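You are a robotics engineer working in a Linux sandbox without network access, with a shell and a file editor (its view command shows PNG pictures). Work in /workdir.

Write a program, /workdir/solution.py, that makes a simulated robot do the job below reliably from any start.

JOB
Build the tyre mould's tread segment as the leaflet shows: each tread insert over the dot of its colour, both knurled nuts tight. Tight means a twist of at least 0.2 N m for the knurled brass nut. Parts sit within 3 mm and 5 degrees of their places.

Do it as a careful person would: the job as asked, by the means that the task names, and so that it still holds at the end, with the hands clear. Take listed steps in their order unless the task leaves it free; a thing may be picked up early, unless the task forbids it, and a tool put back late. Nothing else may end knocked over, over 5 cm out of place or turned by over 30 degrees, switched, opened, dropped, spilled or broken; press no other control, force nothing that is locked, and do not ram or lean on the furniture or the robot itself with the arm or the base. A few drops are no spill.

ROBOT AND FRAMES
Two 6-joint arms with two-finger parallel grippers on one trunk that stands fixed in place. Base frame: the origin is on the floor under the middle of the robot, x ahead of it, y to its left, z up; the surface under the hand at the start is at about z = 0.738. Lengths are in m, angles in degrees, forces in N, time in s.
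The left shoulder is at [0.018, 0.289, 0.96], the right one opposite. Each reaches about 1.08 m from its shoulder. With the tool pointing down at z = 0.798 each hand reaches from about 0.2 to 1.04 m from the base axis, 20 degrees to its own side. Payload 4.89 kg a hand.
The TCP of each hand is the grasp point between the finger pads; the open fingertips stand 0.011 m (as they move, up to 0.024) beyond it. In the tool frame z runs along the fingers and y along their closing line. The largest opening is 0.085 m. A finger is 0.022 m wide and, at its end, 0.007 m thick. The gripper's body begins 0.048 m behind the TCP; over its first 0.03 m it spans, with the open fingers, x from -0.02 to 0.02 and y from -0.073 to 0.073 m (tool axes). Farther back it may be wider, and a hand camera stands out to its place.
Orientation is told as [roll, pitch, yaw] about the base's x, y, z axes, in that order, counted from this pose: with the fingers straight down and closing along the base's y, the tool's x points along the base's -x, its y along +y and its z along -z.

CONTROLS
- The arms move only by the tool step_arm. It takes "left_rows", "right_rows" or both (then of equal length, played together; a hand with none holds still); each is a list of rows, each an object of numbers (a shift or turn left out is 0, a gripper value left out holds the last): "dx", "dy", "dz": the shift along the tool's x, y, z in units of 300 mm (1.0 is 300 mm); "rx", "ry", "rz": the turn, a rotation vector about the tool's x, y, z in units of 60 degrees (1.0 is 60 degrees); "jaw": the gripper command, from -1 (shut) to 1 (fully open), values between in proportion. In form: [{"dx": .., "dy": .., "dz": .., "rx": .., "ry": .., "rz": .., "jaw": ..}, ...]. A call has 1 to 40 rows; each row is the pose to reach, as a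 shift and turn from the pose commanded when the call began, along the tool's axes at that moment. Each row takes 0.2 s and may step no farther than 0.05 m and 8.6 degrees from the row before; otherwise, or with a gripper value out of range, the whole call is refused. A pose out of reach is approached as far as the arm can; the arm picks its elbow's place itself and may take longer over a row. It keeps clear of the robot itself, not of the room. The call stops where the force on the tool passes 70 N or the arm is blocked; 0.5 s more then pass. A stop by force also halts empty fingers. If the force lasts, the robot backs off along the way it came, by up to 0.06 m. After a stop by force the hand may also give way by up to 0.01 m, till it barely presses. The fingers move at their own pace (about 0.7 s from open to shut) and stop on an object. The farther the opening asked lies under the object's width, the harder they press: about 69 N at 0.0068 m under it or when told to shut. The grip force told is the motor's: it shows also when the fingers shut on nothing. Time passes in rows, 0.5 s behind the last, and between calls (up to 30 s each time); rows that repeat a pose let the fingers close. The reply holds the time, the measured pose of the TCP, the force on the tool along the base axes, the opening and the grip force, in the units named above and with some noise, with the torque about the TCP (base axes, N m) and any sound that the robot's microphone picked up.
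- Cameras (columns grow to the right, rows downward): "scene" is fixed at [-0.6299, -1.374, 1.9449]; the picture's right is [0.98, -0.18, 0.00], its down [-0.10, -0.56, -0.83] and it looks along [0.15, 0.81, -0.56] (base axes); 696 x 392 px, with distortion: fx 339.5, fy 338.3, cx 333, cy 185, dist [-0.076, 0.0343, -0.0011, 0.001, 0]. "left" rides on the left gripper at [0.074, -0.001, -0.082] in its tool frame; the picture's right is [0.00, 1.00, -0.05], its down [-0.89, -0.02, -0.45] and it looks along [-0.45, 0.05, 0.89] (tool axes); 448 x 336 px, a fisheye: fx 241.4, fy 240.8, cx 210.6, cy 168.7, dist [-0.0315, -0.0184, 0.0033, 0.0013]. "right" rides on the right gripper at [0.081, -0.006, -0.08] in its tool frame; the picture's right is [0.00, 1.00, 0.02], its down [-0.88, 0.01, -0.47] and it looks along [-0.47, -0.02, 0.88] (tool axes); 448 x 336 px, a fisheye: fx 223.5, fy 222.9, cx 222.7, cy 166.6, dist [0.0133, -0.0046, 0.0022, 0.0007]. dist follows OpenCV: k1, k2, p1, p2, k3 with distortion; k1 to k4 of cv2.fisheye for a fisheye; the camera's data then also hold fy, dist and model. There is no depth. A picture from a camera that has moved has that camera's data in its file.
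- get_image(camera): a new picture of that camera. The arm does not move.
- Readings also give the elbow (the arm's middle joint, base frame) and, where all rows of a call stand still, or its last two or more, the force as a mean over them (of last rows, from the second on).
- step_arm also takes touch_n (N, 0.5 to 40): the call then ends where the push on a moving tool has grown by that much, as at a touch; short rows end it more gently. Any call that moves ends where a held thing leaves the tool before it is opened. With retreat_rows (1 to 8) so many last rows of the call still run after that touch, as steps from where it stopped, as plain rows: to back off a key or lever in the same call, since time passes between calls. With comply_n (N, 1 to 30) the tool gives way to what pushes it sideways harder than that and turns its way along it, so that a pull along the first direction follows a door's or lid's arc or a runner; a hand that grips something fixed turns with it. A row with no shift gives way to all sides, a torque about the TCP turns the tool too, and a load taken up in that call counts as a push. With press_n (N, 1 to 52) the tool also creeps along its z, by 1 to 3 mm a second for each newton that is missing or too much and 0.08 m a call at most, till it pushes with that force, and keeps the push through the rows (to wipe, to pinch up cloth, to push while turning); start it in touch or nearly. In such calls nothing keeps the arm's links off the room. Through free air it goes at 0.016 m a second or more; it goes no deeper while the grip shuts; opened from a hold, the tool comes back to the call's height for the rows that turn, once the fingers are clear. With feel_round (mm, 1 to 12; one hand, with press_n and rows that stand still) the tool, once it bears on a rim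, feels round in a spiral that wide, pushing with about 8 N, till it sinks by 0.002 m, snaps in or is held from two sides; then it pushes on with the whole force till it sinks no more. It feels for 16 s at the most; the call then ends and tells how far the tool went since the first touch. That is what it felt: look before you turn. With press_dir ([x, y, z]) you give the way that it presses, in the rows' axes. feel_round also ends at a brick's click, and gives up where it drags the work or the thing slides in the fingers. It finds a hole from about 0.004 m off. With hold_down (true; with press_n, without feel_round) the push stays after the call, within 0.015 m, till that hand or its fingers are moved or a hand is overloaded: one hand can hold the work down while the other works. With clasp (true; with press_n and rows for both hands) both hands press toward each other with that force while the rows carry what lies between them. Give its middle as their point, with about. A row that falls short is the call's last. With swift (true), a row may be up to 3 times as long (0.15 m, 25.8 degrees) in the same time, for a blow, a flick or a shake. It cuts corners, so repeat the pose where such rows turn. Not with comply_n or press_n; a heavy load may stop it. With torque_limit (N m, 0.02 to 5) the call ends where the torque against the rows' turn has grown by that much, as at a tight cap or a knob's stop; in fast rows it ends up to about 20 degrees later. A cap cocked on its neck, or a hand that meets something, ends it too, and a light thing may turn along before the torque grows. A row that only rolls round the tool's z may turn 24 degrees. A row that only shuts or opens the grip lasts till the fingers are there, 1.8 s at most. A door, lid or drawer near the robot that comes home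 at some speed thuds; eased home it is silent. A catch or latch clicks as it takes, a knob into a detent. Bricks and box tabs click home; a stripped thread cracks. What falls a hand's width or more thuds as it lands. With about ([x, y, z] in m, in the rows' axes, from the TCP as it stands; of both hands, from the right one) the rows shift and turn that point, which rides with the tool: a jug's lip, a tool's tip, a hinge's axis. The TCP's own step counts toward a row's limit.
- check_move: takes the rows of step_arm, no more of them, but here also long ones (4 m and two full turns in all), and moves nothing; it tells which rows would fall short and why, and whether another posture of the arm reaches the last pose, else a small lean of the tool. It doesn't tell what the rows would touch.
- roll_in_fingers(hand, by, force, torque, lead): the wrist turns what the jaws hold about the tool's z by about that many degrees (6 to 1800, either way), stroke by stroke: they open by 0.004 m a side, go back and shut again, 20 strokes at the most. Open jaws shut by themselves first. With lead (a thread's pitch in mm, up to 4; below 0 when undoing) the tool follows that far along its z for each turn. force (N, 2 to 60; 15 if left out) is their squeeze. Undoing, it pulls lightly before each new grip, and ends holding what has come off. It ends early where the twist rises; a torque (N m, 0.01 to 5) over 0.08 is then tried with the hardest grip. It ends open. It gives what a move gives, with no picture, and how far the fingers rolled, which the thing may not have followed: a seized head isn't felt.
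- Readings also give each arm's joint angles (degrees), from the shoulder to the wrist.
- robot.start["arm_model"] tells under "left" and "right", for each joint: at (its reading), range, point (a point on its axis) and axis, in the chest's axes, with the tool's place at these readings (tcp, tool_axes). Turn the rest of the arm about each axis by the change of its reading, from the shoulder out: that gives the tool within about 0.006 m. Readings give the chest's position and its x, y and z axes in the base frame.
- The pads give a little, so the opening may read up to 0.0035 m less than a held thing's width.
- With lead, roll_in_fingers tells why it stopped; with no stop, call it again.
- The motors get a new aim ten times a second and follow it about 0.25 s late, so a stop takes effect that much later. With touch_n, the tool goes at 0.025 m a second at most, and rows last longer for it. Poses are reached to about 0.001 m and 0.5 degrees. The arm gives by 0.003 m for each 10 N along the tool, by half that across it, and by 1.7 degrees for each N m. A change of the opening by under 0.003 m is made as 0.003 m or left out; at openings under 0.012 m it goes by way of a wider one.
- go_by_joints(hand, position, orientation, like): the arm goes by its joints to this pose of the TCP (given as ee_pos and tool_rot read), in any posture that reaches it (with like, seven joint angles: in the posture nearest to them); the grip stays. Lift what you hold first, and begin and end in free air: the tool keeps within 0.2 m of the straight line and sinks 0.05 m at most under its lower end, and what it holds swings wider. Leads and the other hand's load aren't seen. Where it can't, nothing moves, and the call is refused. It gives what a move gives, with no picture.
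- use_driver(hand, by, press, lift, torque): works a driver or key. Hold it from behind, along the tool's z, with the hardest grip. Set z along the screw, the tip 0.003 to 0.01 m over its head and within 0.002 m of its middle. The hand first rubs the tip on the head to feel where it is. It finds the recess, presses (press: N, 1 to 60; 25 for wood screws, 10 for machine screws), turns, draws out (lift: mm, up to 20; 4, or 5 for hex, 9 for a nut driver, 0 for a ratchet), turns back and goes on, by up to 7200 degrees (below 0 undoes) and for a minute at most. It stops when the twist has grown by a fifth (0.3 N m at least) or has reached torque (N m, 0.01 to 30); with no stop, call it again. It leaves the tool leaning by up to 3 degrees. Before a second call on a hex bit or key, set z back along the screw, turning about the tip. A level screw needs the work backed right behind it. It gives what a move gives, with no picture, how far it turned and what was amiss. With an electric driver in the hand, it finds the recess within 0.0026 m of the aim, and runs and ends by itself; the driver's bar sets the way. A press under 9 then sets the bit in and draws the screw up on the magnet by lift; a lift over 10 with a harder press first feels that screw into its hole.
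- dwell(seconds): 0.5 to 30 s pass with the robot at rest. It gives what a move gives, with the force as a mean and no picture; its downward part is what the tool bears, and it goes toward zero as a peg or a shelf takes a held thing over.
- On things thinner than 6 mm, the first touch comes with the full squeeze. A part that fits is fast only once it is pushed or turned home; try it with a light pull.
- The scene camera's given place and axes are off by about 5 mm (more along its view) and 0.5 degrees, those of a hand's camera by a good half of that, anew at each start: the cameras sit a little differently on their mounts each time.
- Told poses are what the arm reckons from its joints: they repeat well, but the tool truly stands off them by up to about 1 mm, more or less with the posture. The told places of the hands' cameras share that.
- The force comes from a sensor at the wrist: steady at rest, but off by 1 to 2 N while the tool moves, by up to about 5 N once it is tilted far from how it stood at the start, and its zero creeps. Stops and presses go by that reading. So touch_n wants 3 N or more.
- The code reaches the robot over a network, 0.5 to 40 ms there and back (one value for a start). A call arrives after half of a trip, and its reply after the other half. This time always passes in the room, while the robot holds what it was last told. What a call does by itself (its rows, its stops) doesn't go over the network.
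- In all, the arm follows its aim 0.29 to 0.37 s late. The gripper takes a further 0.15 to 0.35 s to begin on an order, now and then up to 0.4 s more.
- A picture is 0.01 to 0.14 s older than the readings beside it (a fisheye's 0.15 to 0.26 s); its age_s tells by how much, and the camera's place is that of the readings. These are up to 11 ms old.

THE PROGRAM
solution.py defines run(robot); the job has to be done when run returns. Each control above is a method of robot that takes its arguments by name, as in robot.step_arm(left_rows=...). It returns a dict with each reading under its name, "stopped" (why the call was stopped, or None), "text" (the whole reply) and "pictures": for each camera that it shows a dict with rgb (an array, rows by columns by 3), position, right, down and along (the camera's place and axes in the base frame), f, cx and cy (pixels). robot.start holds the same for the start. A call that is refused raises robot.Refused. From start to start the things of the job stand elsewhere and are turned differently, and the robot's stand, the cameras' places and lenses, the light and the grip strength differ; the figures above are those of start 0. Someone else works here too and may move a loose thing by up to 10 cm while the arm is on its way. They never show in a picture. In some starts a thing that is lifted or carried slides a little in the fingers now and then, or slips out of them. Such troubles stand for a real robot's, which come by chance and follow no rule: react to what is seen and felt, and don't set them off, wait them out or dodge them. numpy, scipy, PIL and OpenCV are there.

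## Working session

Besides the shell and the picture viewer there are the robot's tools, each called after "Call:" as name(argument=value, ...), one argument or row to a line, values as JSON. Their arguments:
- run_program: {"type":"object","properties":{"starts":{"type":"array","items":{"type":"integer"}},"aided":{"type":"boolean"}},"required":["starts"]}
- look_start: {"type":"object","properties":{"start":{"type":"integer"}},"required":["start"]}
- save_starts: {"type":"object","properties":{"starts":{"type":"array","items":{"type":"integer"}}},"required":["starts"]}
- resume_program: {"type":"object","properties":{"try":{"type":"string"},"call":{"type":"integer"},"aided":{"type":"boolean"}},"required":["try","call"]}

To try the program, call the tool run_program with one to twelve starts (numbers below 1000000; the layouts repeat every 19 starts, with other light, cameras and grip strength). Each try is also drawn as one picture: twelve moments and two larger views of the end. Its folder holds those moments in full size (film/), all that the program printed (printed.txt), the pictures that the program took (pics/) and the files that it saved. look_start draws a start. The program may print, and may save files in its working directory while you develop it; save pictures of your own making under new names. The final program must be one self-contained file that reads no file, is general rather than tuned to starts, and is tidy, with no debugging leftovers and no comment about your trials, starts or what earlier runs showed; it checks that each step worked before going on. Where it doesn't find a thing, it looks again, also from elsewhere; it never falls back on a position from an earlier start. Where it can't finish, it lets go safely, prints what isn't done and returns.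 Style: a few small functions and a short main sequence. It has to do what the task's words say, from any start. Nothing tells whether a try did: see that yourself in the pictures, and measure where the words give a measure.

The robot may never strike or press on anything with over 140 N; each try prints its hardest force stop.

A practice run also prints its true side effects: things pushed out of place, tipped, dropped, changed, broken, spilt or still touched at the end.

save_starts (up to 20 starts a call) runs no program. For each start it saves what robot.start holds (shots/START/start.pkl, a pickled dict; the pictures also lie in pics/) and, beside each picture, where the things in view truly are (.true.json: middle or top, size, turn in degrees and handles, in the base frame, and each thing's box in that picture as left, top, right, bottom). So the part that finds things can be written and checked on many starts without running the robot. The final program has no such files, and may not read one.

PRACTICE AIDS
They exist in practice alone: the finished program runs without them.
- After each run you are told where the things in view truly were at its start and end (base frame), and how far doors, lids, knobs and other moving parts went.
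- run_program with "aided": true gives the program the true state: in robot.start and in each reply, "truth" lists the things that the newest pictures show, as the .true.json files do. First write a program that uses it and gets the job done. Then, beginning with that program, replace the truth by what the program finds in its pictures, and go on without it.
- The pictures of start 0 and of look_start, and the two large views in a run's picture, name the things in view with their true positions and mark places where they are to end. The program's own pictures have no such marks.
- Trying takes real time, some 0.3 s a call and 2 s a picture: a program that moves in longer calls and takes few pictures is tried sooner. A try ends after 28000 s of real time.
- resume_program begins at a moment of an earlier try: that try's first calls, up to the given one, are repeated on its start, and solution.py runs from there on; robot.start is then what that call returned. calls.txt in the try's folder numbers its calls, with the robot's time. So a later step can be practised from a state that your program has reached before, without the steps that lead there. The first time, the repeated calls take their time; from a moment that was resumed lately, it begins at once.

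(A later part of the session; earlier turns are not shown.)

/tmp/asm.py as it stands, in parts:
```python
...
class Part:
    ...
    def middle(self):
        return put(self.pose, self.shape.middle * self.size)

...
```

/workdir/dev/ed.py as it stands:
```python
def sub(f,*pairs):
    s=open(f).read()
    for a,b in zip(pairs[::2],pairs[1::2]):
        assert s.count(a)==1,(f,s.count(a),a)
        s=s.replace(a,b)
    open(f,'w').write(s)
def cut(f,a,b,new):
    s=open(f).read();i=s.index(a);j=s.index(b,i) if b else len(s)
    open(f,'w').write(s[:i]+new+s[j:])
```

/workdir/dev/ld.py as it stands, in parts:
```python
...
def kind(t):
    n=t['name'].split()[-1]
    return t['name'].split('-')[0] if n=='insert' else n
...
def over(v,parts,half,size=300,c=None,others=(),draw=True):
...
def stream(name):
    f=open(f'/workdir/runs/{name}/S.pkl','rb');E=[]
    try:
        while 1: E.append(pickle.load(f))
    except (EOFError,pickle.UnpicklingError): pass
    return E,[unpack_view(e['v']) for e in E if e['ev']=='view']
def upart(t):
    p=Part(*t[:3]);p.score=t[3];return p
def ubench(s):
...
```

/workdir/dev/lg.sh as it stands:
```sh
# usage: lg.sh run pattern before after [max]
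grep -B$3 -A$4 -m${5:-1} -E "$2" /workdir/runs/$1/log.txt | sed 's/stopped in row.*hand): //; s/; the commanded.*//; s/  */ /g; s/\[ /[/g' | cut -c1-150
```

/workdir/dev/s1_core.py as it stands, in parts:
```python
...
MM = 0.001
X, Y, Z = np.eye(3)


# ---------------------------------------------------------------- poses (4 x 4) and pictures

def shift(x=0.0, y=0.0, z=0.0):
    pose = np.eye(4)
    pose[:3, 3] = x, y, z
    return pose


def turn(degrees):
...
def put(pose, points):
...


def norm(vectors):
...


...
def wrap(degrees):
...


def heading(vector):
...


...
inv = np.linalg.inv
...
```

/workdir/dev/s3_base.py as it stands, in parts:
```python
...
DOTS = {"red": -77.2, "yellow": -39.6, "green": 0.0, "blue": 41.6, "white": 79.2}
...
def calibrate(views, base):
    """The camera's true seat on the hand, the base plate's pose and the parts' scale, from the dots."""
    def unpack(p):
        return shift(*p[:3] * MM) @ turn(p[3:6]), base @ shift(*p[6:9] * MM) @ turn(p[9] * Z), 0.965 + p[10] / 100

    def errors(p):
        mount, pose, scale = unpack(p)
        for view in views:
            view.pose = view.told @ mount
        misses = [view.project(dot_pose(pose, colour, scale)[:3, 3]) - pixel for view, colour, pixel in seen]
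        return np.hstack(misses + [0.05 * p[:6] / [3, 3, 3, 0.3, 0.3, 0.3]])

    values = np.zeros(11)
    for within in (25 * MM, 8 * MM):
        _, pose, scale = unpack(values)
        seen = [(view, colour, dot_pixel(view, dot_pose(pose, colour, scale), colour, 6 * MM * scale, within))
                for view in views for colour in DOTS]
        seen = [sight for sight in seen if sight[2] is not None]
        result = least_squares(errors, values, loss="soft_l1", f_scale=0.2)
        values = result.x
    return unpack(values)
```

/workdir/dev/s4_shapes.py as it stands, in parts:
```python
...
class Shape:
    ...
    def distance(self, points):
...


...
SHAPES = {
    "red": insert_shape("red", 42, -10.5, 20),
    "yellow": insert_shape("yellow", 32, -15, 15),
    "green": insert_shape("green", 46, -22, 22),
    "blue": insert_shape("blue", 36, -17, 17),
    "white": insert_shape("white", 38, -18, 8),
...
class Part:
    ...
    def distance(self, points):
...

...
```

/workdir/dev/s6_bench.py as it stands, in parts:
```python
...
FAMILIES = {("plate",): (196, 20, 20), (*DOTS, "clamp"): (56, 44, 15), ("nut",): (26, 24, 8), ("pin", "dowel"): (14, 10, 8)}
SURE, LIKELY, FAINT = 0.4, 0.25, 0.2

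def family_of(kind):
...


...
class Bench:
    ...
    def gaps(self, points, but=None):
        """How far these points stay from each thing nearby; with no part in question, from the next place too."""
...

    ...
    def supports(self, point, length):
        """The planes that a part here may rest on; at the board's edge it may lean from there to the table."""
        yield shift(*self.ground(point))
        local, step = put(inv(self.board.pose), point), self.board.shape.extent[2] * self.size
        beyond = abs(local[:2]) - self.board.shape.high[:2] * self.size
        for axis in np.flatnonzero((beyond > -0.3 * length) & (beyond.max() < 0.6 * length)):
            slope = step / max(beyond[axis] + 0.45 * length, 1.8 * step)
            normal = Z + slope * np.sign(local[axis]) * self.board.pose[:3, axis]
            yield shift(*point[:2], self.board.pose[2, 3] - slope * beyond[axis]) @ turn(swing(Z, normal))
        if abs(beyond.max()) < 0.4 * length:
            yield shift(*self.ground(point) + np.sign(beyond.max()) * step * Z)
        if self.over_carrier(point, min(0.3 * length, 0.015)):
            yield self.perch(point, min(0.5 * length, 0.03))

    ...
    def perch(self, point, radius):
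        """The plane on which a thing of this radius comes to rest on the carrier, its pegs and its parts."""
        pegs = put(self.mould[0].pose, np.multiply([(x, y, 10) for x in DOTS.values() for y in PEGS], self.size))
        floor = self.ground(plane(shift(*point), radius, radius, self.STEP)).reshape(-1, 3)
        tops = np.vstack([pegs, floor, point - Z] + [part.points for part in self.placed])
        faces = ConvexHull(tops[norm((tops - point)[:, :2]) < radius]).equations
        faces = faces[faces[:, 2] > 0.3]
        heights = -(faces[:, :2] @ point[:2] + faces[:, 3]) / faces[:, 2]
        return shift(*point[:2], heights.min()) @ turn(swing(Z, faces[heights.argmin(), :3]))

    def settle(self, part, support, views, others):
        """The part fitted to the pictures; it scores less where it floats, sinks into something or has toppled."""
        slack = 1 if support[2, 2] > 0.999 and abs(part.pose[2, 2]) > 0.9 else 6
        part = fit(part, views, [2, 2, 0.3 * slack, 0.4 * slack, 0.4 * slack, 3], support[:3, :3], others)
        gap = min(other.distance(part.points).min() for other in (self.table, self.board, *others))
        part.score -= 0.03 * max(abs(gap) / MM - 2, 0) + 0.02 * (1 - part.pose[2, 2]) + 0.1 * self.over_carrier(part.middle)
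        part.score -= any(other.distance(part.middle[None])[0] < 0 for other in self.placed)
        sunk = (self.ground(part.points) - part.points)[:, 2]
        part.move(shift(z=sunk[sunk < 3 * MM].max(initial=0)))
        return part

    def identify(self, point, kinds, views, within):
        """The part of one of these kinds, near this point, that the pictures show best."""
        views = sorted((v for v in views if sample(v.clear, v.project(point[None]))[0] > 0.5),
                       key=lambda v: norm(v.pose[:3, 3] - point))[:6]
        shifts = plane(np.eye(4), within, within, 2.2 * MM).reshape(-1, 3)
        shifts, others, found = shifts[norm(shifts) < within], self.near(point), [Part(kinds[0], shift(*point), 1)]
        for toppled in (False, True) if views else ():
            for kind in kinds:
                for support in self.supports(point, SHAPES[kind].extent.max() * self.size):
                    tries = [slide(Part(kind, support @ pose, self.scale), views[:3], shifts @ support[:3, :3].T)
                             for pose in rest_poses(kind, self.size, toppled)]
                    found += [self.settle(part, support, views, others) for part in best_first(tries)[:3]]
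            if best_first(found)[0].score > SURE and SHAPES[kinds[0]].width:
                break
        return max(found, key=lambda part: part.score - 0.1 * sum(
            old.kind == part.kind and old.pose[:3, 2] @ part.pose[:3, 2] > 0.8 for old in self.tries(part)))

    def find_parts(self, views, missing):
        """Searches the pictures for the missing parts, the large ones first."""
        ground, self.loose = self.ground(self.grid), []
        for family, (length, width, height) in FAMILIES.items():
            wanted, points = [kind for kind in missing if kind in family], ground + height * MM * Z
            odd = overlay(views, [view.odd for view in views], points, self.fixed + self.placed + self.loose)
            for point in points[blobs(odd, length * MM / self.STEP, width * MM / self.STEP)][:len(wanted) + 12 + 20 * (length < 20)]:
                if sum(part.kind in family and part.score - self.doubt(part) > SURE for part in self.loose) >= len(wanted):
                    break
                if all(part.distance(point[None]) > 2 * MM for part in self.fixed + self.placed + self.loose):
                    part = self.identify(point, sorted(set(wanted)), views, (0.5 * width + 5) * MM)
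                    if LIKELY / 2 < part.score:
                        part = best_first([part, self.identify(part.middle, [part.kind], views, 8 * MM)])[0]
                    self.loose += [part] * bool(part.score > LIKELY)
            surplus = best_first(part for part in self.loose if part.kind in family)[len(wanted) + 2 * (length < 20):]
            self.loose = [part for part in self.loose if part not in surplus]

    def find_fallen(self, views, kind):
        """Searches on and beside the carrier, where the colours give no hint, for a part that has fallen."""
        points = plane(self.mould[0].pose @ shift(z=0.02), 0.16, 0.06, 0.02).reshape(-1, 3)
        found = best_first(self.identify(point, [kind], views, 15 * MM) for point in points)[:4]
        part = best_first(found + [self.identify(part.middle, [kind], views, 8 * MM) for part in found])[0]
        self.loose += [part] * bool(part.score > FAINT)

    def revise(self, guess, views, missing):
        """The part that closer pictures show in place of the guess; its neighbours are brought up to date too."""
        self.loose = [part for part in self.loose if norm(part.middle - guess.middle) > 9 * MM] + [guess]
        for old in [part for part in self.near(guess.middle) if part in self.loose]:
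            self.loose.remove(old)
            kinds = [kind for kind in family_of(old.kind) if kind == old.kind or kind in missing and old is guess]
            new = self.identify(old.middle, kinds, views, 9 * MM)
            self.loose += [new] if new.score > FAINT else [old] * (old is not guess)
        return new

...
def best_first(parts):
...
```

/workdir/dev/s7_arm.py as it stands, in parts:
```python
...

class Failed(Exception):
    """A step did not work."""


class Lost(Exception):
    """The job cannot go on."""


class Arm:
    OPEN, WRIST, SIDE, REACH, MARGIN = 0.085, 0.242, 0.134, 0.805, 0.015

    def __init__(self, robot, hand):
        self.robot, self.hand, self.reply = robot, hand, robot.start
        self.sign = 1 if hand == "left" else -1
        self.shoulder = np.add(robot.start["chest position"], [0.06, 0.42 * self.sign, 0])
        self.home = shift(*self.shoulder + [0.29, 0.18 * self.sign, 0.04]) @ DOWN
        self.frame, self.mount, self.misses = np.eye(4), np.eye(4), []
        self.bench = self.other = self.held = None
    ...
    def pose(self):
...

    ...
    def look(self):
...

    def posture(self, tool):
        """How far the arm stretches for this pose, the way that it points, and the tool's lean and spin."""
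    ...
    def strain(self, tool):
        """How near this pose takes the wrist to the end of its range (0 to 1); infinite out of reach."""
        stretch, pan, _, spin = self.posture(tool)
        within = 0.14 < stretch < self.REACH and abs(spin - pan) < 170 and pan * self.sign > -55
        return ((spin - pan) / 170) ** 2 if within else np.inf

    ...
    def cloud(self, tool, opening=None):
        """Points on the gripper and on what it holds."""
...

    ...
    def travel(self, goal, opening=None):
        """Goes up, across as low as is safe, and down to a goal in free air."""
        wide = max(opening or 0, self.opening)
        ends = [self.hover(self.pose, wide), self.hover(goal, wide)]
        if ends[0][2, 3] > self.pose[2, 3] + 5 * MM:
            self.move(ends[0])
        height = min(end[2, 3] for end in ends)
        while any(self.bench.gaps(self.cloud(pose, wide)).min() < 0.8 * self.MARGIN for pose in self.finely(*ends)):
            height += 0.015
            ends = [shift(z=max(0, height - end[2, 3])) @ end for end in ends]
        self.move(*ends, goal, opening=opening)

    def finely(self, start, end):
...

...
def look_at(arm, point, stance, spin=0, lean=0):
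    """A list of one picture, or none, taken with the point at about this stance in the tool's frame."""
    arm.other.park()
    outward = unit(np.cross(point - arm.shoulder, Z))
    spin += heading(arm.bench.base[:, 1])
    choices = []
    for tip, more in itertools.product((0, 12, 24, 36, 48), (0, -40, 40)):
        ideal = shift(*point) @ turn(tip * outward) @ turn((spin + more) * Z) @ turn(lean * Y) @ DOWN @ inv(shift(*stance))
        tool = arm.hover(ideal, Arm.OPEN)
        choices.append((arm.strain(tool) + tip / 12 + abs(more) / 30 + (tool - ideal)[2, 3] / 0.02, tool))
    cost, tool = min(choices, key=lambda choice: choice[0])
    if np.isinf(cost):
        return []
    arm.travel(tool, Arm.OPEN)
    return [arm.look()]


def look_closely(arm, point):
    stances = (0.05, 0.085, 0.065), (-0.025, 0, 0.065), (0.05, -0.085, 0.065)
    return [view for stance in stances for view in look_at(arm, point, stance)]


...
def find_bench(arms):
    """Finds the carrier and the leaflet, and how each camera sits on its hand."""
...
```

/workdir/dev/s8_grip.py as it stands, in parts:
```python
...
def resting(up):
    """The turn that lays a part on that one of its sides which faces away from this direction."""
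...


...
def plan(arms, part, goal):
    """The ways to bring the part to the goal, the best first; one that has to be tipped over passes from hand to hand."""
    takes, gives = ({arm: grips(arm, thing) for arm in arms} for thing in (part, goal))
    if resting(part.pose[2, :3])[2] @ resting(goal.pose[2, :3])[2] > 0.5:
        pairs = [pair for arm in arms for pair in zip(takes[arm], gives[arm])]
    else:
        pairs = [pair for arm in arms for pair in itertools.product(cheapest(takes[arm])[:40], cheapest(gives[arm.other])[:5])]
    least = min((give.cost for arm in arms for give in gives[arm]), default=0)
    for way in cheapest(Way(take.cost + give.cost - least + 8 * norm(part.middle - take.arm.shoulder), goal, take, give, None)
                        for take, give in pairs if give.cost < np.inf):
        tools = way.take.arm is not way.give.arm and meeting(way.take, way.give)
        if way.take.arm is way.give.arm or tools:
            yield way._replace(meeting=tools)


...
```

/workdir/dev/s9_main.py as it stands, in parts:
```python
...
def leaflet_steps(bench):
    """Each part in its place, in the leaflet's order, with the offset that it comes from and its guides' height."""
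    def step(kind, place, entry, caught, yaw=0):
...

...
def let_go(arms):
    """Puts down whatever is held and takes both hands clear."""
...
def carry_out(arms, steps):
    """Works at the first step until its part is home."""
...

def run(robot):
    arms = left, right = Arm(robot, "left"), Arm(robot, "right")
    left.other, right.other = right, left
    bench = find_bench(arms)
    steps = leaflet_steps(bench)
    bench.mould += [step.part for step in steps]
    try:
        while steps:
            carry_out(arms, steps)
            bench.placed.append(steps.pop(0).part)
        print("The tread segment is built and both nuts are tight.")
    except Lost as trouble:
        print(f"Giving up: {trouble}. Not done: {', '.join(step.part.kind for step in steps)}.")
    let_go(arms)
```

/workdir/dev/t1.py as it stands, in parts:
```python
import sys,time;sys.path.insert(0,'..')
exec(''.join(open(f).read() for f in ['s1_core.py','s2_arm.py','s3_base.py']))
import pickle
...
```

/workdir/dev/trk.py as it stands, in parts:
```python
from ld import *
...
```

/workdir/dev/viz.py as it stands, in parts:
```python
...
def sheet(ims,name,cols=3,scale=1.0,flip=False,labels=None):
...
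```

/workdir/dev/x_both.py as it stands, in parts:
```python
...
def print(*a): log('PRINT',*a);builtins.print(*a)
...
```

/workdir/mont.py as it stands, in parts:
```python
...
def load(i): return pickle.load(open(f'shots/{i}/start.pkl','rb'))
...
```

```bash
cd /workdir/dev && bash lg.sh 015_start11 "DROP clamp" 0 28; echo; bash lg.sh 015_start17 "DROP plate" 0 24
```

```text
[812 1528s] DROP clamp [-106.2 0.8 94.7]
[813 1530s] PRINT Trying again: the clamp slipped out of the fingers.
[820 1541s] inspect clamp ABSENT T:[77.1 -0.7 -18.1] y165 t90/0
[862 1593s] survey 5s leaflet [27. 196. -33.2 0. 0. 93. ] clamp49 clamp64L nut77 nut77
[869 1611s] revise clamp 0.64 -> clamp 0.65 3 at [-190.2 1.2 4.1] T:[-0.3 -0.5 -0.6] y-0 t90/90
[869 1611s] == way clamp l4w39.9l1 r0w50.7l0 direct
[872 1619s] shut 31.9 -> 38.7 F26.6 [0. -0.2 0. ] [-0.1 -0.1 -0.2 0.1 0.2 0.1]
[878 1637s] shut 42.7 -> 50.8 F40.2 [-2.7 1.6 1. ] [-0.1 -0.4 -0. -0.2 0. -0. ]
[883 1652s] hold w50.8 T:[0. 0.3 1.1] y0 t1/0
[887 1662s] press 12 [-0.4 -0.6 -1.1 -0.2 0. -0.1] [0.6 -4. 12.5] 
[896 1675s] inspect clamp [-0.5 -0.1 0. -0. 0.3 -0.4] 0.71 T:[-0.2 0. -0.1] y-0 t0/0
[902 1683s] revise clamp 0.49 -> clamp 0.30 3 at [325.3 141.5 -11.2] T:[-3.5 -0.3 4.7] y4 t14/1
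[902 1683s] == way clamp r0w50.7l1 r1w50.7l0 direct
[906 1693s] shut 42.7 -> 55.2 F44.4 [-0.3 -0.2 2.7] [-0.2 -0.2 -1.3 -0.3 -0.3 -0. ]
[907 1694s] PRINT Trying again: the fingers did not find the clamp.
[915 1710s] inspect clamp ABSENT T:[-225.2 -0. -0.1] y180 t0/0
[922 1722s] revise clamp 0.30 -> clamp 0.28 3 at [327.3 140.1 -9.3] T:[-0.5 1. 2.8] y39 t13/89
[922 1722s] == way clamp l4w43.3l2 r0w50.7l0 direct
[927 1741s] shut 35.3 -> 46.8 F44.8 [1.5 0.6 0.2] [-0. 0.1 -0.1 0. 0.1 -0.5]
[928 1742s] PRINT Trying again: the fingers did not find the clamp.
[937 1760s] inspect clamp ABSENT T:[-225.2 -0. -0.1] y180 t0/0
[978 1810s] survey 12s leaflet [25. 196. -33.2 0. 0. 93. ] clamp45 nut81 nut79
[984 1830s] revise clamp 0.45 -> clamp 0.28 3 at [329.7 140.5 -8.1] T:[-2.4 3.2 1.6] y41 t13/87
[984 1830s] == way clamp r5w50.7l5 l0w50.7l0 direct
[987 1838s] shut 42.7 -> 48.0 F22.0 [-1. -1.4 0.8] [-0.2 0.2 -0.1 -0. 0. 0. ]
[988 1840s] PRINT Trying again: the fingers did not find the clamp.
[996 1855s] inspect clamp ABSENT T:[-225.2 -0. -0.1] y180 t0/0
[1037 1906s] survey 12s leaflet [29. 196. -33.2 0. 0. 93. ] clamp45 nut78 nut79
[1043 1926s] revise clamp 0.45 -> clamp 0.29 3 at [326.8 140.2 -8.9] T:[-1.5 -0.5 2.4] y96 t13/90

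[580 1083s] DROP plate [17.7 -58.1 88.9]
[581 1084s] PRINT Trying again: the plate slipped out of the fingers.
[589 1100s] inspect plate ABSENT T:[13.8 -54.6 -35.7] y177 t90/0
[630 1148s] survey 6s leaflet [3. 158. -31.8 0. 0. 88. ] plate82L clamp74 clamp70 nut71 nut70
[637 1168s] revise plate 0.82 -> plate 0.86 3 at [13.4 -88.9 -11.1] T:[-0.3 -0.5 -1.4] y-180 t90/92
[637 1168s] PRINT Trying again: there is no way to grip the plate.
[644 1185s] inspect plate ABSENT T:[13.8 -54.6 -35.7] y177 t90/0
[650 1192s] revise plate 0.86 -> plate 0.85 3 at [13.3 -88.8 -11.2] T:[-0.3 -0.6 -1.3] y-180 t90/92
[650 1192s] PRINT Trying again: there is no way to grip the plate.
[657 1210s] inspect plate ABSENT T:[13.8 -54.6 -35.7] y177 t90/0
[663 1217s] revise plate 0.85 -> plate 0.85 3 at [13.2 -88.8 -11.2] T:[-0.3 -0.6 -1.3] y0 t90/92
[663 1217s] PRINT Trying again: there is no way to grip the plate.
[670 1235s] inspect plate ABSENT T:[13.8 -54.6 -35.7] y177 t90/0
[676 1242s] revise plate 0.85 -> plate 0.85 3 at [13.1 -88.9 -11.3] T:[-0.2 -0.7 -1.2] y0 t90/92
[676 1242s] PRINT Trying again: there is no way to grip the plate.
[683 1259s] inspect plate ABSENT T:[13.8 -54.6 -35.7] y177 t90/0
[724 1308s] survey 21s leaflet [-7. 160. -31.8 0. 0. 88. ] plate78L clamp73 clamp75 nut70 nut70
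[731 1344s] revise plate 0.78 -> plate 0.85 3 at [13.5 -88.7 -11.1] T:[-0.4 -0.4 -1.3] y0 t90/92
[731 1344s] PRINT Trying again: there is no way to grip the plate.
[738 1361s] inspect plate ABSENT T:[13.8 -54.6 -35.7] y177 t90/0
[738 1361s] PRINT Giving up: the plate would not go home. Not done: plate, clamp, clamp, nut, nut.
[739 1367s] end cpu 132
```

```bash
cd /workdir/dev && python trk.py 015_start11 clamp; python - <<'E'
from ld import *
E,V=stream('015_start11')
e=[e for e in E if e['ev']=='revise' and e['n']==902][0]
g=upart(e['guess']);vs=[V[i] for i in e['views']]
sheet([v.rgb.astype(np.uint8) for v in vs],'a',3)
E
```

```text
1 [203.  61.   1. -67.   0.]; 7 [325. 138.  -5. 139.  14.]; 811 [203.  61.  62. -67.   0.]; 812 [-106.    1.   95.  180.    0.]; 813 [-85.   1.  60. 176.  51.]; 813 [325. 138.  -5. 138.  14.]; 817 [-190.    1.    4.  -15.   90.]; 873 [-191.    1.   65.  -15.   90.]; 874 [ 120. -126.  100.   79.   45.]; 874 [325. 138.  -5. 138.  14.]; 882 [-112.    1.   94.  180.    1.]; 884 [-112.   -0.   79.  180.    1.]; 885 [-112.   -0.   22.  180.    1.]; 885 [325. 138.  -6. 138.  14.]; 906 [325. 139.  -5. 135.  12.]; 987 [327. 139.  -6. 133.  13.]; 988 [-112.   -0.   22.  180.    0.]; 
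```

View /workdir/v/a.png

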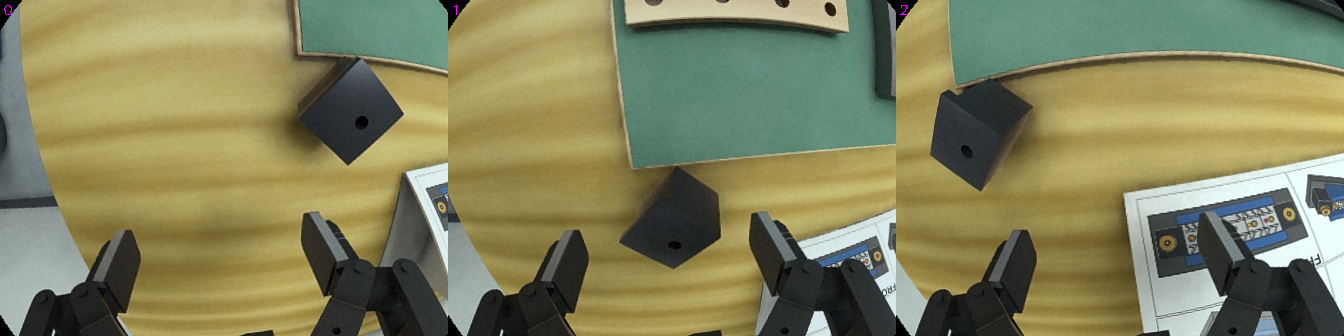

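```bash
cd /workdir/dev && cat > t45.py <<'E'
from ld import *
class R: start={'chest position':[0,0,.96]}
rows=[]
for d in sorted(glob.glob('/workdir/runs/01[2-5]_*/S.pkl')):
    f=open(d,'rb')
    try:
        while 1:
            e=pickle.load(f)
            if e['ev']!='call' or e['name']!='step_arm': continue
            h='left' if 'left_rows' in e['args'] else 'right';a=Arm(R,h);a.reply=e['rep']
            s,pan,lean,spin=a.posture(a.pose)
            t=[l for l in e['rep']['text'].split('\n') if 'out of reach' in l]
            if s<.19 or t: rows.append((s,d[14:25],e['n'],h,a.pose[:3,3]*1000,round(pan),round(norm(lean)),round(spin-pan),e['rep'][h+'_joint angles'],t[0][55:150] if t else ''))
    except (EOFError,pickle.UnpicklingError): pass
np.set_printoptions(precision=0)
rows.sort(key=lambda r:r[0]);last=None
for r in rows:
    if last is None or r[0]-last>.003 : print(f'{r[0]:.3f}',*r[1:]);last=r[0]
E
python t45.py | cut -c1-230; cat t23.py all.sh
```

```text
0.152 015_start15 551 right [ 291. -356.  834.] -19 0 7 [-18.8, -26.9, 0.0, 159.1, 132.2, 89.8, -6.7] an: row 1 (row 1: the arm would meet the robot's body; short by 0.023 m and 8.0 degrees)
0.157 015_start5/ 193 left [337. 407. 785.] 26 0 -86 [-26.5, -2.4, 0.0, 158.4, 156.0, 89.9, -86.1] 
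0.166 015_start5/ 188 left [312. 403. 838.] 28 0 -18 [-28.1, -23.5, 0.0, 157.0, 133.5, 90.1, -17.8] 
0.172 013_start5/ 305 left [321. 388. 837.] 24 0 27 [-23.7, -20.9, 0.0, 156.1, 135.5, 90.0, 26.9] 
0.177 013_start0/ 285 right [ 326. -336.  821.] -11 0 -3 [-11.2, -12.7, 0.0, 155.5, 143.1, 90.0, 2.7] 
0.180 013_start4/ 316 right [ 355. -359.  782.] -15 0 0 [-14.8, 2.2, 0.0, 154.9, 157.3, 90.0, 0.0] 
0.183 015_start18 87 left [365. 417. 774.] 25 0 -121 [-25.3, 5.3, 0.0, 154.5, 159.8, 90.2, -120.8] 
0.190 015_start5/ 192 left [336. 408. 844.] 27 0 -86 [-26.7, -18.8, 0.0, 153.5, 134.6, 89.9, -86.3] 
0.765 013_start5/ 277 right [336. 408. 789.] 63 0 58 [62.8, 65.0, 0.0, 41.2, 106.2, 90.2, -57.6] an: row 12 (row 12: the arm would meet the other arm; short by 0.005 m and 0.0 degrees)
0.816 013_start17 180 left [871. 184. 836.] -6 17 16 [5.9, 78.0, 0.0, 5.2, 66.4, 85.7, 15.1] n: row 3 (row 3: joint 3 at its end (1 is at the shoulder); short by 0.009 m and 2.0 degrees)
from t21 import *
def desc(g):
    t=g.part.pose@g.hold
    return f'{g.arm.hand[0]}{g.cost:.0f}w{g.width*1000:.0f}l{np.degrees(np.arccos(-t[2,2]*.99999)):.0f}'
for i in map(int,sys.argv[1:]):
    D,b,arms=setup(i);out=[];t0=time.time();G={}
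    for st in leaflet_steps(b):
        P=[p for p in b.loose if p.kind==st.part.kind];b.aim=[st.part]
        if P:
            p=min(P,key=b.doubt);s='';show=False
            for _ in range(3):
                try: w=choose_way(arms,p,st.part)
                except Failed: s+=' NO';show=True;break
                s+=' '+desc(w.take)+'/'+desc(w.give);show|=w.take.cost>18 or w.goal is not st.part or bool(w.meeting)
                if w.goal is st.part: G[p.kind[:3]]=max(G.get(p.kind[:3],0),round(w.give.cost));break
                b.loose.remove(p);p=w.give.part;b.loose.append(p);s+=' >'
            if show: out.append(p.kind+s)
            b.loose.remove(p)
        b.placed.append(st.part)
    print(i,f'{time.time()-t0:.0f}s',*G.values(),'|',', '.join(out),flush=True)
export OMP_NUM_THREADS=1 OPENBLAS_NUM_THREADS=1; python $1 0 2 4 6 8 10 12 14 16 18 >/tmp/o1 2>&1 & python $1 1 3 5 7 9 11 13 15 17 >/tmp/o2 2>&1; wait; cat /tmp/o1 /tmp/o2
```

```bash
cd /workdir/dev && grep -hE "revise.* t1[2-8][0-9]/[0-9]+$" ../runs/0*/log.txt | sed 's/  */ /g' | cut -c1-150 | head; cat > t46.py <<'E'
from ld import *
import collections
C=collections.defaultdict(list)
for d in sorted(glob.glob('/workdir/runs/0*/S.pkl')):
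    f=open(d,'rb');seen=set()
    try:
        while 1:
            e=pickle.load(f)
            if e['ev']!='call': continue
            for t in e['rep'].get('truth') or []:
                if (t.get('tilt') or 0)>135 and kind(t) not in seen and kind(t)!='dowel': seen.add(kind(t));C[kind(t)].append((d[14:25],e['n']))
    except (EOFError,pickle.UnpicklingError): pass
for k in C: print(k,C[k])
import json
T=collections.Counter()
for p in glob.glob('/workdir/shots/*/pics/*scene*.true.json'):
    for t in (lambda j:j if isinstance(j,list) else j.get('things',[]))(json.load(open(p))):
        if (t.get('tilt') or 0)>8: T[kind(t),int(round(t['tilt']/15)*15)]+=1
print(len(glob.glob('/workdir/shots/*')),T)
E
python t46.py
```

```text
[1387 2545s] revise clamp 0.52 -> clamp 0.49 3 at [-244.4 -74.7 0.2] T:[-0.7 0.2 0.4] y180 t180/0
[1423 2638s] revise clamp 0.40 -> clamp 0.53 3 at [-258.7 -105.4 0.3] T:[-0.3 -0.1 0.3] y-179 t180/0
[1457 2728s] revise clamp 0.40 -> clamp 0.49 3 at [-258.2 -106.8 0.3] T:[0.2 0. 0.3] y-180 t180/0
[792 1374s] revise clamp 0.54 -> clamp 0.50 3 at [-146.1 163.2 -11. ] T:[-0.7 -0.1 -0.8] y0 t180/0
[828 1468s] revise clamp 0.40 -> clamp 0.51 3 at [-248.9 -101.8 0.3] T:[-0.1 -0.6 -1.1] y0 t180/0
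[861 1548s] revise clamp 0.40 -> clamp 0.52 3 at [-248.4 -102.1 0.3] T:[-0.8 -0.1 -1.2] y-0 t180/0
[896 1630s] revise clamp 0.40 -> clamp 0.51 3 at [-248.9 -103.9 0.3] T:[-0.1 0.1 -1.1] y1 t180/0
[930 1712s] revise clamp 0.40 -> clamp 0.52 3 at [-248.8 -102.6 0.4] T:[-0.3 0.4 -1.2] y0 t180/0
[965 1801s] revise clamp 0.40 -> clamp 0.51 3 at [-248.4 -103.3 0.3] T:[-0.6 -0.3 -1.1] y-0 t180/0
[679 1220s] revise plate 0.70 -> plate 0.75 3 at [-8.4 60.9 8.2] T:[ 0.2 -0.1 -0.4] y-180 t132/132
nut [('012_start0/', 1122)]
clamp [('015_start1/', 1308), ('015_start12', 717)]
39 Counter({('green', 15): 13, ('red', 15): 9, ('dowel', 90): 9, ('plate', 15): 5, ('pin', 90): 5, ('clamp', 30): 2})
```

```bash
cd /workdir/dev && python trk.py 012_start0 nut 1080 1300; tail -12 ../runs/012_start0/log.txt | sed 's/  */ /g'| cut -c1-150; cat > t47.py <<'E'
from ld import *
SURE=float(sys.argv[1])
for name,n in [a.split(':') for a in sys.argv[2:]]:
    E,V=stream(name)
    for e in E:
        if e['ev']=='revise' and e['n'] in map(int,n.split(',')):
            b=ubench(e['state']);g=upart(e['guess']);vs=[V[i] for i in e['views']];t0=time.time()
            p=b.revise(g,vs,e['missing'])
            t=min((t for v in vs for t in v.truth if kind(t) in family_of(p.kind)),key=lambda t:norm(t['centre']-p.middle))
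            print(name,e['n'],p.kind,f'{p.score:.2f} {time.time()-t0:.0f}s',kind(t),(t['centre']-p.middle)*1000,'yaw',round(wrap(t['yaw']-heading(p.pose[:,0]))),'tilt',t.get('tilt'),round(np.degrees(np.arccos(p.pose[2,2]*.99999))))
E
python t47.py 0.9 015_start12:792,828,525 015_start1:1387 015_start11:902,922 015_start9:904
```

```text
1113 [-155.   44.   -8.    0.   90.]; 1122 [-112.   20.    7.    0.  180.]; 1126 [-156.   43.   54.    0.   90.]; 1127 [-84. -92.  93.  -0.  58.]; 1128 [ -72. -120.  101.   -0.   45.]; 1128 [-112.   20.    7.    0.  180.]; 1137 [-114.    1.   76.   -0.    1.]; 1167 [-116.   -5.   49.    0.    0.]; 
[1359 2827s] survey 6s leaflet [ 5. 162. -32.4 0. 0. 93. ] 
[1400 2885s] survey 7s leaflet [ 5. 162. -32.4 0. 0. 93. ] 
[1400 2885s] PRINT no loose nut was found
[1442 2947s] survey 7s leaflet [ 3. 162. -32.4 0. 0. 93. ] 
[1483 3005s] survey 5s leaflet [ 3. 162. -32.4 0. 0. 93. ] 
[1524 3061s] survey 6s leaflet [ 5. 162. -32.4 0. 0. 93. ] 
[1524 3061s] PRINT no loose nut was found
[1566 3121s] survey 6s leaflet [ 3. 162. -32.4 0. 0. 93. ] 
[1607 3178s] survey 5s leaflet [ 5. 162. -32.4 0. 0. 93. ] 
[1648 3233s] survey 4s leaflet [ 5. 162. -32.4 0. 0. 93. ] 
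[1648 3233s] PRINT no loose nut was found
[1649 3242s] end cpu 219
015_start12 525 plate 0.25 1s plate [-7.41  4.15 -0.42] yaw -174 tilt 0 180
015_start12 792 clamp 0.50 0s clamp [-0.65 -0.07 -0.8 ] yaw 0 tilt 180 1
015_start12 828 clamp 0.51 0s clamp [-0.12 -0.61 -1.13] yaw 0 tilt 180 0
015_start1 1387 clamp 0.49 0s clamp [-0.67  0.2   0.41] yaw 180 tilt 180 0
015_start11 902 clamp 0.30 0s clamp [-3.55 -0.33  4.72] yaw 4 tilt 14 1
015_start11 922 clamp 0.29 0s clamp [-1.36 -1.15  4.99] yaw -172 tilt 13 0
015_start9 904 clamp 0.51 0s clamp [-7.97 -0.11 -0.44] yaw -180 tilt 0 180
```

```bash
cd /workdir/dev && cat ed.py && mkdir -p bak4 && cp s*.py bak4/ && python - <<'E'
from ed import *
sub('s6_bench.py','SURE, LIKELY, FAINT = 0.4, 0.25, 0.2','PLAIN, SURE, LIKELY, FAINT = 0.6, 0.4, 0.25, 0.2')
sub('s6_bench.py','if best_first(found)[0].score > SURE and SHAPES','if best_first(found)[0].score > PLAIN and SHAPES')
sub('s6_bench.py','new = self.identify(old.middle, kinds, views, 9 * MM)','new = self.identify(old.middle, kinds, views, (16 if old.shape.width else 9) * MM)')
sub('s6_bench.py','faces = faces[faces[:, 2] > 0.3]','faces = faces[faces[:, 2] > 0.01]')
sub('s6_bench.py','(beyond.max() < 0.6 * length)','(beyond.max() < 0.75 * length)')
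sub('s6_bench.py','''        part.score -= any(other.distance(part.middle[None])[0] < 0 for other in self.placed)
''','''        solid = self.placed + self.fixed[2:4] * (part.kind in family_of("pin"))  # a stud looks much like these
        part.score -= any(other.distance(part.middle[None])[0] < 0 for other in solid)
''')
sub('s7_arm.py','OPEN, WRIST, SIDE, REACH, MARGIN = 0.085, 0.242, 0.134, 0.805, 0.015','OPEN, WRIST, SIDE, FOLDED, REACH, MARGIN = 0.085, 0.242, 0.134, 0.156, 0.805, 0.015')
sub('s7_arm.py','within = 0.14 < stretch','within = self.FOLDED < stretch')
sub('s7_arm.py','''        while any(self.bench.gaps(self.cloud(pose, wide)).min() < 0.8 * self.MARGIN for pose in self.finely(*ends)):
''','''        while any(self.bench.gaps(self.cloud(pose, wide)).min() < 0.8 * self.MARGIN or self.posture(pose)[0] < self.FOLDED
                  for pose in self.finely(*ends)):
''')
sub('s8_grip.py','''    if resting(part.pose[2, :3])[2] @ resting(goal.pose[2, :3])[2] > 0.5:
        pairs = [pair for arm in arms for pair in zip(takes[arm], gives[arm])]
    else:
''','''    alike, pairs = resting(part.pose[2, :3])[2] @ resting(goal.pose[2, :3])[2], []
    if alike > 0.5:
        pairs = [pair for arm in arms for pair in zip(takes[arm], gives[arm])]
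    elif alike > -0.5:
''')
E
python t47.py 0.4 015_start12:792,828,525 015_start1:1387 015_start11:902,922 015_start9:904
```

```text
def sub(f,*pairs):
    s=open(f).read()
    for a,b in zip(pairs[::2],pairs[1::2]):
        assert s.count(a)==1,(f,s.count(a),a)
        s=s.replace(a,b)
    open(f,'w').write(s)
def cut(f,a,b,new):
    s=open(f).read();i=s.index(a);j=s.index(b,i) if b else len(s)
    open(f,'w').write(s[:i]+new+s[j:])
015_start12 525 plate 0.85 1s plate [-0.42 -0.28 -0.69] yaw -179 tilt 0 0
015_start12 792 clamp 0.69 0s clamp [-0.69 -0.03 -0.77] yaw 0 tilt 180 180
015_start12 828 clamp 0.68 0s clamp [-0.13 -0.59 -1.12] yaw 0 tilt 180 180
015_start1 1387 clamp 0.64 0s clamp [-0.63  0.19  0.3 ] yaw 0 tilt 180 180
015_start11 902 clamp 0.69 0s clamp [ 0.07 -0.1  -0.52] yaw 0 tilt 14 14
015_start11 922 clamp 0.67 0s clamp [ 0.76  0.52 -0.23] yaw 0 tilt 13 13
015_start9 904 clamp 0.51 0s clamp [-7.96 -0.09 -0.45] yaw -180 tilt 0 180
```

```bash
cd /workdir/dev && python - <<'E'
from ed import *
sub('s6_bench.py','''    def find_parts(self, views, missing):''','''    def reconsider(self, part, views):
        """The part, or a better match round its middle if it shows only fairly well."""
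        again = LIKELY / 2 < part.score < PLAIN and self.identify(part.middle, [part.kind], views, 9 * MM)
        return again if again and again.score > part.score else part

    def find_parts(self, views, missing):''',
'''                    part = self.identify(point, sorted(set(wanted)), views, (0.5 * width + 5) * MM)
                    if LIKELY / 2 < part.score:
                        part = best_first([part, self.identify(part.middle, [part.kind], views, 8 * MM)])[0]
''','''                    part = self.reconsider(self.identify(point, sorted(set(wanted)), views, (0.5 * width + 5) * MM), views)
''',
'''        part = best_first(found + [self.identify(part.middle, [kind], views, 8 * MM) for part in found])[0]
''','''        part = best_first(self.reconsider(part, views) for part in found)[0]
''',
'''            new = self.identify(old.middle, kinds, views, (16 if old.shape.width else 9) * MM)
''','''            new = self.reconsider(self.identify(old.middle, kinds, views, (16 if old.shape.width else 9) * MM), views)
''')
cut('s7_arm.py','''    cost, tool = min(choices, key=lambda choice: choice[0])
''','''def look_closely''','''    cost, tool = min(choices, key=lambda choice: choice[0])
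    if cost < np.inf:
        with contextlib.suppress(Failed):
            arm.travel(tool, Arm.OPEN)
            return [arm.look()]
    return []


''')
E
python t47.py 0.4 015_start9:904
cat > t48.py <<'E'
from ld import *
import collections
for name in sys.argv[1:]:
    E,V=stream(name);out=[];t0=time.time();n=0
    for e in E:
        if e['ev']=='revise':
            b=ubench(e['state']);g=upart(e['guess']);vs=[V[i] for i in e['views']]
            p=b.revise(g,vs,e['missing'])
            T=[t for v in vs for t in v.truth if kind(t) in family_of(p.kind)]
            if not T: continue
            t=min(T,key=lambda t:norm(t['centre']-g.middle));there=norm(t['centre']-g.middle)<.012
            t=min(T,key=lambda t:norm(t['centre']-p.middle))
            tilt=np.degrees(np.arccos(p.pose[2,2]*.99999));dt=abs((t.get('tilt') or 0)-tilt)
            if p.kind=='dowel': dt=min(dt,abs(180-dt))
            good=kind(t)==p.kind and norm(t['centre']-p.middle)<.004 and dt<8
            n+=1
            if (p.score>FAINT and not good) or (there and p.score<=FAINT): out.append(f"{e['n']}:{p.kind}{p.score*100:.0f}/{kind(t)} d{norm(t['centre']-p.middle)*1000:.0f} t{t.get('tilt')}/{tilt:.0f}")
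    print(name,n,f'{time.time()-t0:.0f}s',*out,sep=' | ',flush=True)
E
export OMP_NUM_THREADS=1 OPENBLAS_NUM_THREADS=1; (python t48.py $(ls ../runs | grep 013_) > /tmp/o1 2>&1 &  python t48.py $(ls ../runs | grep 015_) > /tmp/o2 2>&1; wait); cat /tmp/o1 /tmp/o2
```

```text
015_start9 904 clamp 0.80 0s clamp [ 0.22 -0.16 -0.52] yaw 1 tilt 0 0
Still running in the background as job /tmp/bash_jobs.1000/a106e461b991 (pid 6857).
```

```bash
cat /tmp/o1 /tmp/o2; pgrep -fa t48 | cut -c1-80; ls /workdir/runs | grep -c 013_
```

```text
013_start0 | 21 | 14s
013_start1 | 11 | 14s
013_start14 | 28 | 40s | 85:clamp15/red d14 t0/92 | 98:clamp75/clamp d300 t0/0
013_start17 | 41 | 42s | 610:pin24/pin d103 t86/0 | 779:dowel44/dowel d144 t0/90
013_start18 | 22 | 35s
013_start2 | 20 | 20s
013_start3 | 29 | 36s
013_start4 | 19 | 24s
013_start5 | 23 | 31s
013_start6 | 22 | 20s | 388:dowel21/dowel d64 t5/90
015_start1 | 37 | 38s | 630:dowel31/dowel d99 t3/89 | 647:dowel26/dowel d93 t3/90 | 743:dowel25/dowel d88 t3/90 | 800:dowel31/dowel d99 t3/91 | 905:dowel31/dowel d99 t3/89 | 1203:plate25/plate d35 t25/0
12
```

```bash
sleep 45; cat /tmp/o2; ps -eo pid,etime,time,rss,cmd | grep t48 | cut -c1-60; free -m | head -2
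```

```text
015_start1 | 37 | 38s | 630:dowel31/dowel d99 t3/89 | 647:dowel26/dowel d93 t3/90 | 743:dowel25/dowel d88 t3/90 | 800:dowel31/dowel d99 t3/91 | 905:dowel31/dowel d99 t3/89 | 1203:plate25/plate d35 t25/0
 6917       00:00 00:00:00  2644 grep t48
               total        used        free      shared  buff/cache   available
Mem:            3983         376        3285          13         545        3607
```

```bash
cd /workdir/dev; cat /tmp/bash_jobs.1000/a106e461b991/stderr | head; cat /tmp/o1 | tail -3; ls -la ../runs/015_*/S.pkl | awk '{print $5/1e6,$9}' | head -4; export OMP_NUM_THREADS=1 OPENBLAS_NUM_THREADS=1; ls ../runs | grep 015_ | tail -n +2 | timeout 560 xargs -P2 -n1 python t48.py
```

```text
bash: line 344:  6872 Killed                     python t48.py $(ls ../runs | grep 015_) > /tmp/o2 2>&1
013_start6 | 22 | 20s | 388:dowel21/dowel d64 t5/90
013_start7 | 32 | 33s | 85:clamp14/red d13 t0/91
013_start8 | 21 | 24s
251.42 ../runs/015_start1/S.pkl
154.571 ../runs/015_start10/S.pkl
190.095 ../runs/015_start11/S.pkl
150.843 ../runs/015_start12/S.pkl
015_start11 | 29 | 23s
015_start10 | 28 | 31s
015_start12 | 27 | 21s
015_start13 | 21 | 26s
015_start15 | 15 | 14s
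015_start16 | 18 | 17s
015_start17 | 24 | 28s
015_start18 | 32 | 27s | 627:dowel12/pin d10 t93/74 | 705:dowel15/pin d10 t93/80 | 777:dowel11/pin d10 t93/84
015_start4 | 20 | 25s
015_start5 | 17 | 16s | 614:dowel27/dowel d71 t0/91
015_start9 | 30 | 37s
```

```bash
cd /workdir/dev; cat > t49.py <<'E'
from ld import *
ims=[]
for name,n in [a.split(':') for a in sys.argv[1:]]:
    E,V=stream(name)
    for e in E:
        if e['ev']=='revise' and e['n'] in map(int,n.split(',')):
            b=ubench(e['state']);g=upart(e['guess']);vs=[V[i] for i in e['views']]
            p=b.revise(g,vs,e['missing']);print(name,e['n'],g.kind,round(g.score,2),p.kind,round(p.score,2),put(inv(b.base),p.middle)*1000,e['missing'][:2])
            ims+=[over(v,[p],.045,170) for v in vs]
    del E,V
sheet(ims,'a',6)
E
python t49.py 013_start14:85 013_start17:779 013_start6:388 015_start1:630,647 015_start5:614 015_start18:627,705
```

```text
013_start14 85 red 0.56 clamp 0.15 [-206.4    69.66    7.26] ['red', 'yellow']
013_start17 779 dowel 0.39 dowel 0.44 [  49.52 -204.67  -27.08] ['pin', 'dowel']
013_start6 388 dowel 0.26 dowel 0.21 [118.08  51.27 -16.75] ['dowel', 'plate']
015_start1 630 dowel 0.42 dowel 0.31 [-148.27   78.41  -16.79] ['dowel', 'plate']
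015_start1 647 dowel 0.21 dowel 0.26 [-123.97   99.32  -25.67] ['dowel', 'plate']
015_start5 614 dowel 0.27 dowel 0.27 [ 430.9  -157.96  -25.14] ['dowel', 'dowel']
015_start18 627 pin 0.31 dowel 0.12 [-42.82  17.49  32.23] ['pin', 'dowel']
015_start18 705 pin 0.25 dowel 0.15 [-40.02  18.44  29.53] ['pin', 'dowel']
```

View /workdir/v/a.png

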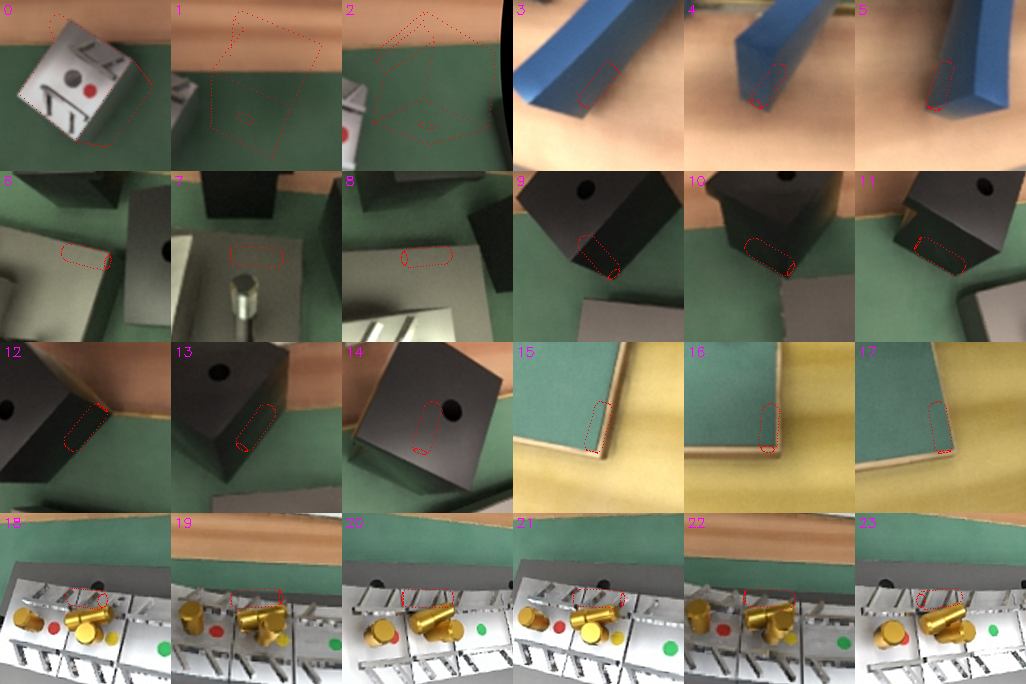

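```bash
cd /workdir/dev; python - <<'E'
from ed import *
sub('s6_bench.py','''        solid = self.placed + self.fixed[2:4] * (part.kind in family_of("pin"))  # a stud looks much like these
''','''        solid = [other for other in (self.board, *others) if other.kind != "stud" or part.kind not in ("nut", "clamp")]
''')
sub('s3_base.py','''        result = least_squares(errors, values, loss="soft_l1", f_scale=0.2)
        values = result.x
''','''        if len(seen) < 2 * len(DOTS):
            raise Lost("the carrier's dots did not show from close by")
        values = least_squares(errors, values, loss="soft_l1", f_scale=0.2).x
''')
sub('s7_arm.py','''class Failed(Exception):
    """A step did not work."""


class Lost(Exception):
    """The job cannot go on."""


''','')
sub('s1_core.py','''X, Y, Z = np.eye(3)

''','''X, Y, Z = np.eye(3)


class Failed(Exception):
    """A step did not work."""


class Lost(Exception):
    """The job cannot go on."""

''')
cut('s9_main.py','def run(robot):','','''def run(robot):
    arms = left, right = Arm(robot, "left"), Arm(robot, "right")
    left.other, right.other, steps = right, left, []
    try:
        bench = find_bench(arms)
        steps = leaflet_steps(bench)
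        bench.mould += [step.part for step in steps]
        while steps:
            carry_out(arms, steps)
            bench.placed.append(steps.pop(0).part)
        print("The tread segment is built and both nuts are tight.")
    except (Failed, Lost) as trouble:
        print(f"Giving up: {trouble}. Not done: {', '.join(step.part.kind for step in steps) or 'all of the job'}.")
    finally:
        if left.bench:
            let_go(arms)
''')
E
export OMP_NUM_THREADS=1 OPENBLAS_NUM_THREADS=1; echo 013_start17 013_start6 015_start1 015_start5 013_start3 015_start10| timeout 560 xargs -P2 -n1 python t48.py; bash all.sh t23.py | cut -c1-160; head -20 t20.py
```

```text
013_start6 | 22 | 20s
013_start17 | 41 | 47s | 610:pin24/pin d103 t86/0 | 779:dowel44/dowel d144 t0/90
015_start1 | 37 | 40s | 1203:plate25/plate d35 t25/0
015_start5 | 17 | 16s | 614:dowel27/dowel d71 t0/91
015_start10 | 28 | 30s
013_start3 | 29 | 37s
0 34s 1 2 0 0 1 5 24 10 0 3 | red l4w40l0/l5w40l0 > l0w51l0/l1w51l0, yellow l5w30l0/l4w30l0 > l0w51l0/l2w51l0, pin r20w9l0/l4w11l0
2 31s 0 7 1 0 1 5 24 10 1 3 | 
4 32s 3 2 0 6 0 5 24 10 1 3 | yellow l3w52l0/l3w52l0 > l0w52l0/l2w52l0
6 33s 1 2 1 0 0 5 22 10 0 3 | dowel r15w10l0/l22w10l0, clamp r4w47l1/r4w47l0 > l0w51l0/l0w51l0
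8 33s 0 1 0 6 0 5 20 10 1 3 | 
10 30s 0 2 0 0 0 6 26 10 1 3 | 
12 42s 1 2 0 0 0 5 24 10 1 3 | nut l14w28l3/l12w28l28 > l3w28l0/l3w28l0
14 40s 1 2 0 0 0 5 23 10 0 3 | clamp r4w46l0/r4w46l0 > l1w50l0/l0w50l0, nut r14w28l5/r14w28l28 > l3w28l0/l3w28l0
16 30s 1 1 1 1 0 5 23 10 1 3 | 
18 29s 3 8 0 0 0 6 25 10 0 3 | red l5w40l0/l4w40l0 > l9w51l0/l3w51l0, yellow l17w51l14/l28w51l14 > l8w51l0/l8w51l0
1 40s 0 1 0 1 0 5 19 10 1 3 | yellow l4w32l0/l4w32l0 > l4w32l0/l4w32l0 > l0w54l0/l1w54l0, dowel r15w10l0/l19w10l0, nut r2w29l0/l2w29l0
3 30s 0 2 1 0 0 6 26 10 0 3 | blue l3w51l0/l3w51l0 > l0w51l0/l0w51l0
5 30s 1 2 0 0 0 6 27 10 1 3 | 
7 40s 0 2 1 0 1 6 25 10 1 3 | yellow l4w30l0/l5w30l0 > l0w51l0/l2w51l0, green l4w44l0/l5w44l0 > l0w51l0/l1w51l0, blue l4w34l0/l4w34l0 > l1w51l0/l0w51l0, nut r12
9 30s 0 2 0 0 1 5 22 10 1 3 | yellow l5w31l0/l4w31l0 > l0w53l0/l2w53l0, dowel r15w10l0/l22w10l0
11 31s 7 1 0 1 0 5 21 10 1 3 | 
13 31s 1 2 0 1 0 5 22 10 0 3 | dowel r15w10l0/l22w10l0
15 30s 0 2 0 3 0 6 27 10 0 3 | clamp r9w45l14/r9w45l14 > l0w49l0/l0w49l0
17 28s 2 2 0 0 0 6 26 11 1 3 | pin r14w11l0/r14w11l0 > l15w9l0/r2w11l0, pin l20w11l15/l20w11l15 > l15w9l0/r4w11l0, dowel r28w9l15/r19w9l15 > l15w9l0/r26w9l0, cl
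from ld import *
D=loadrun('009_start16');k=.9627;B=data(16)['B']
H=dict(pin=(12,21),dowel=(10,17),plate=(18,23),clamp=(52,22),nut=(28,6));ims=[];L=[];seen={}
for v in D['V']:
    if 'above' not in v.tag or v.kind=='yellow': continue
    w,h=H.get(v.kind,(54,6));C=[]
    for s in (0,180):
        p=Part(v.kind,v.tool@inv(shift(4*MM*(v.kind=='dowel'),0,h*k*MM+fingertip(w*k*MM))@turn(s*Z)@DOWN),k)
        q=fit(p,[v],[2,.3,2,.2,3,.2],v.tool[:3,:3]);C.append((q.score,p,q))
    _,p,q=max(C,key=lambda c:c[0]);e=np.append((q.middle-p.middle)@v.tool[:3,:3]*1000,turn_of(q.pose@inv(p.pose))@v.tool[:3,1])
    print(v.kind,round(likeness(p,[v]),2),round(q.score,2),e.round(1))
    seen[v.kind]=seen.get(v.kind,0)+1
    if seen[v.kind]<3 and v.kind not in('white',):
        im=over(v,[p],.06 if p.shape.width else .03,250);ims.append(im);L.append(v.kind)
for v in (D['V'][2],D['V'][16]):
    im=v.rgb.copy();im[cv2.Canny((v.clear*255).astype(np.uint8),1,2)>0]=(255,0,0);ims.append(im[::-1,::-1][:251,100:351]);L.append('')
sheet(ims,'a',5,labels=L)
```

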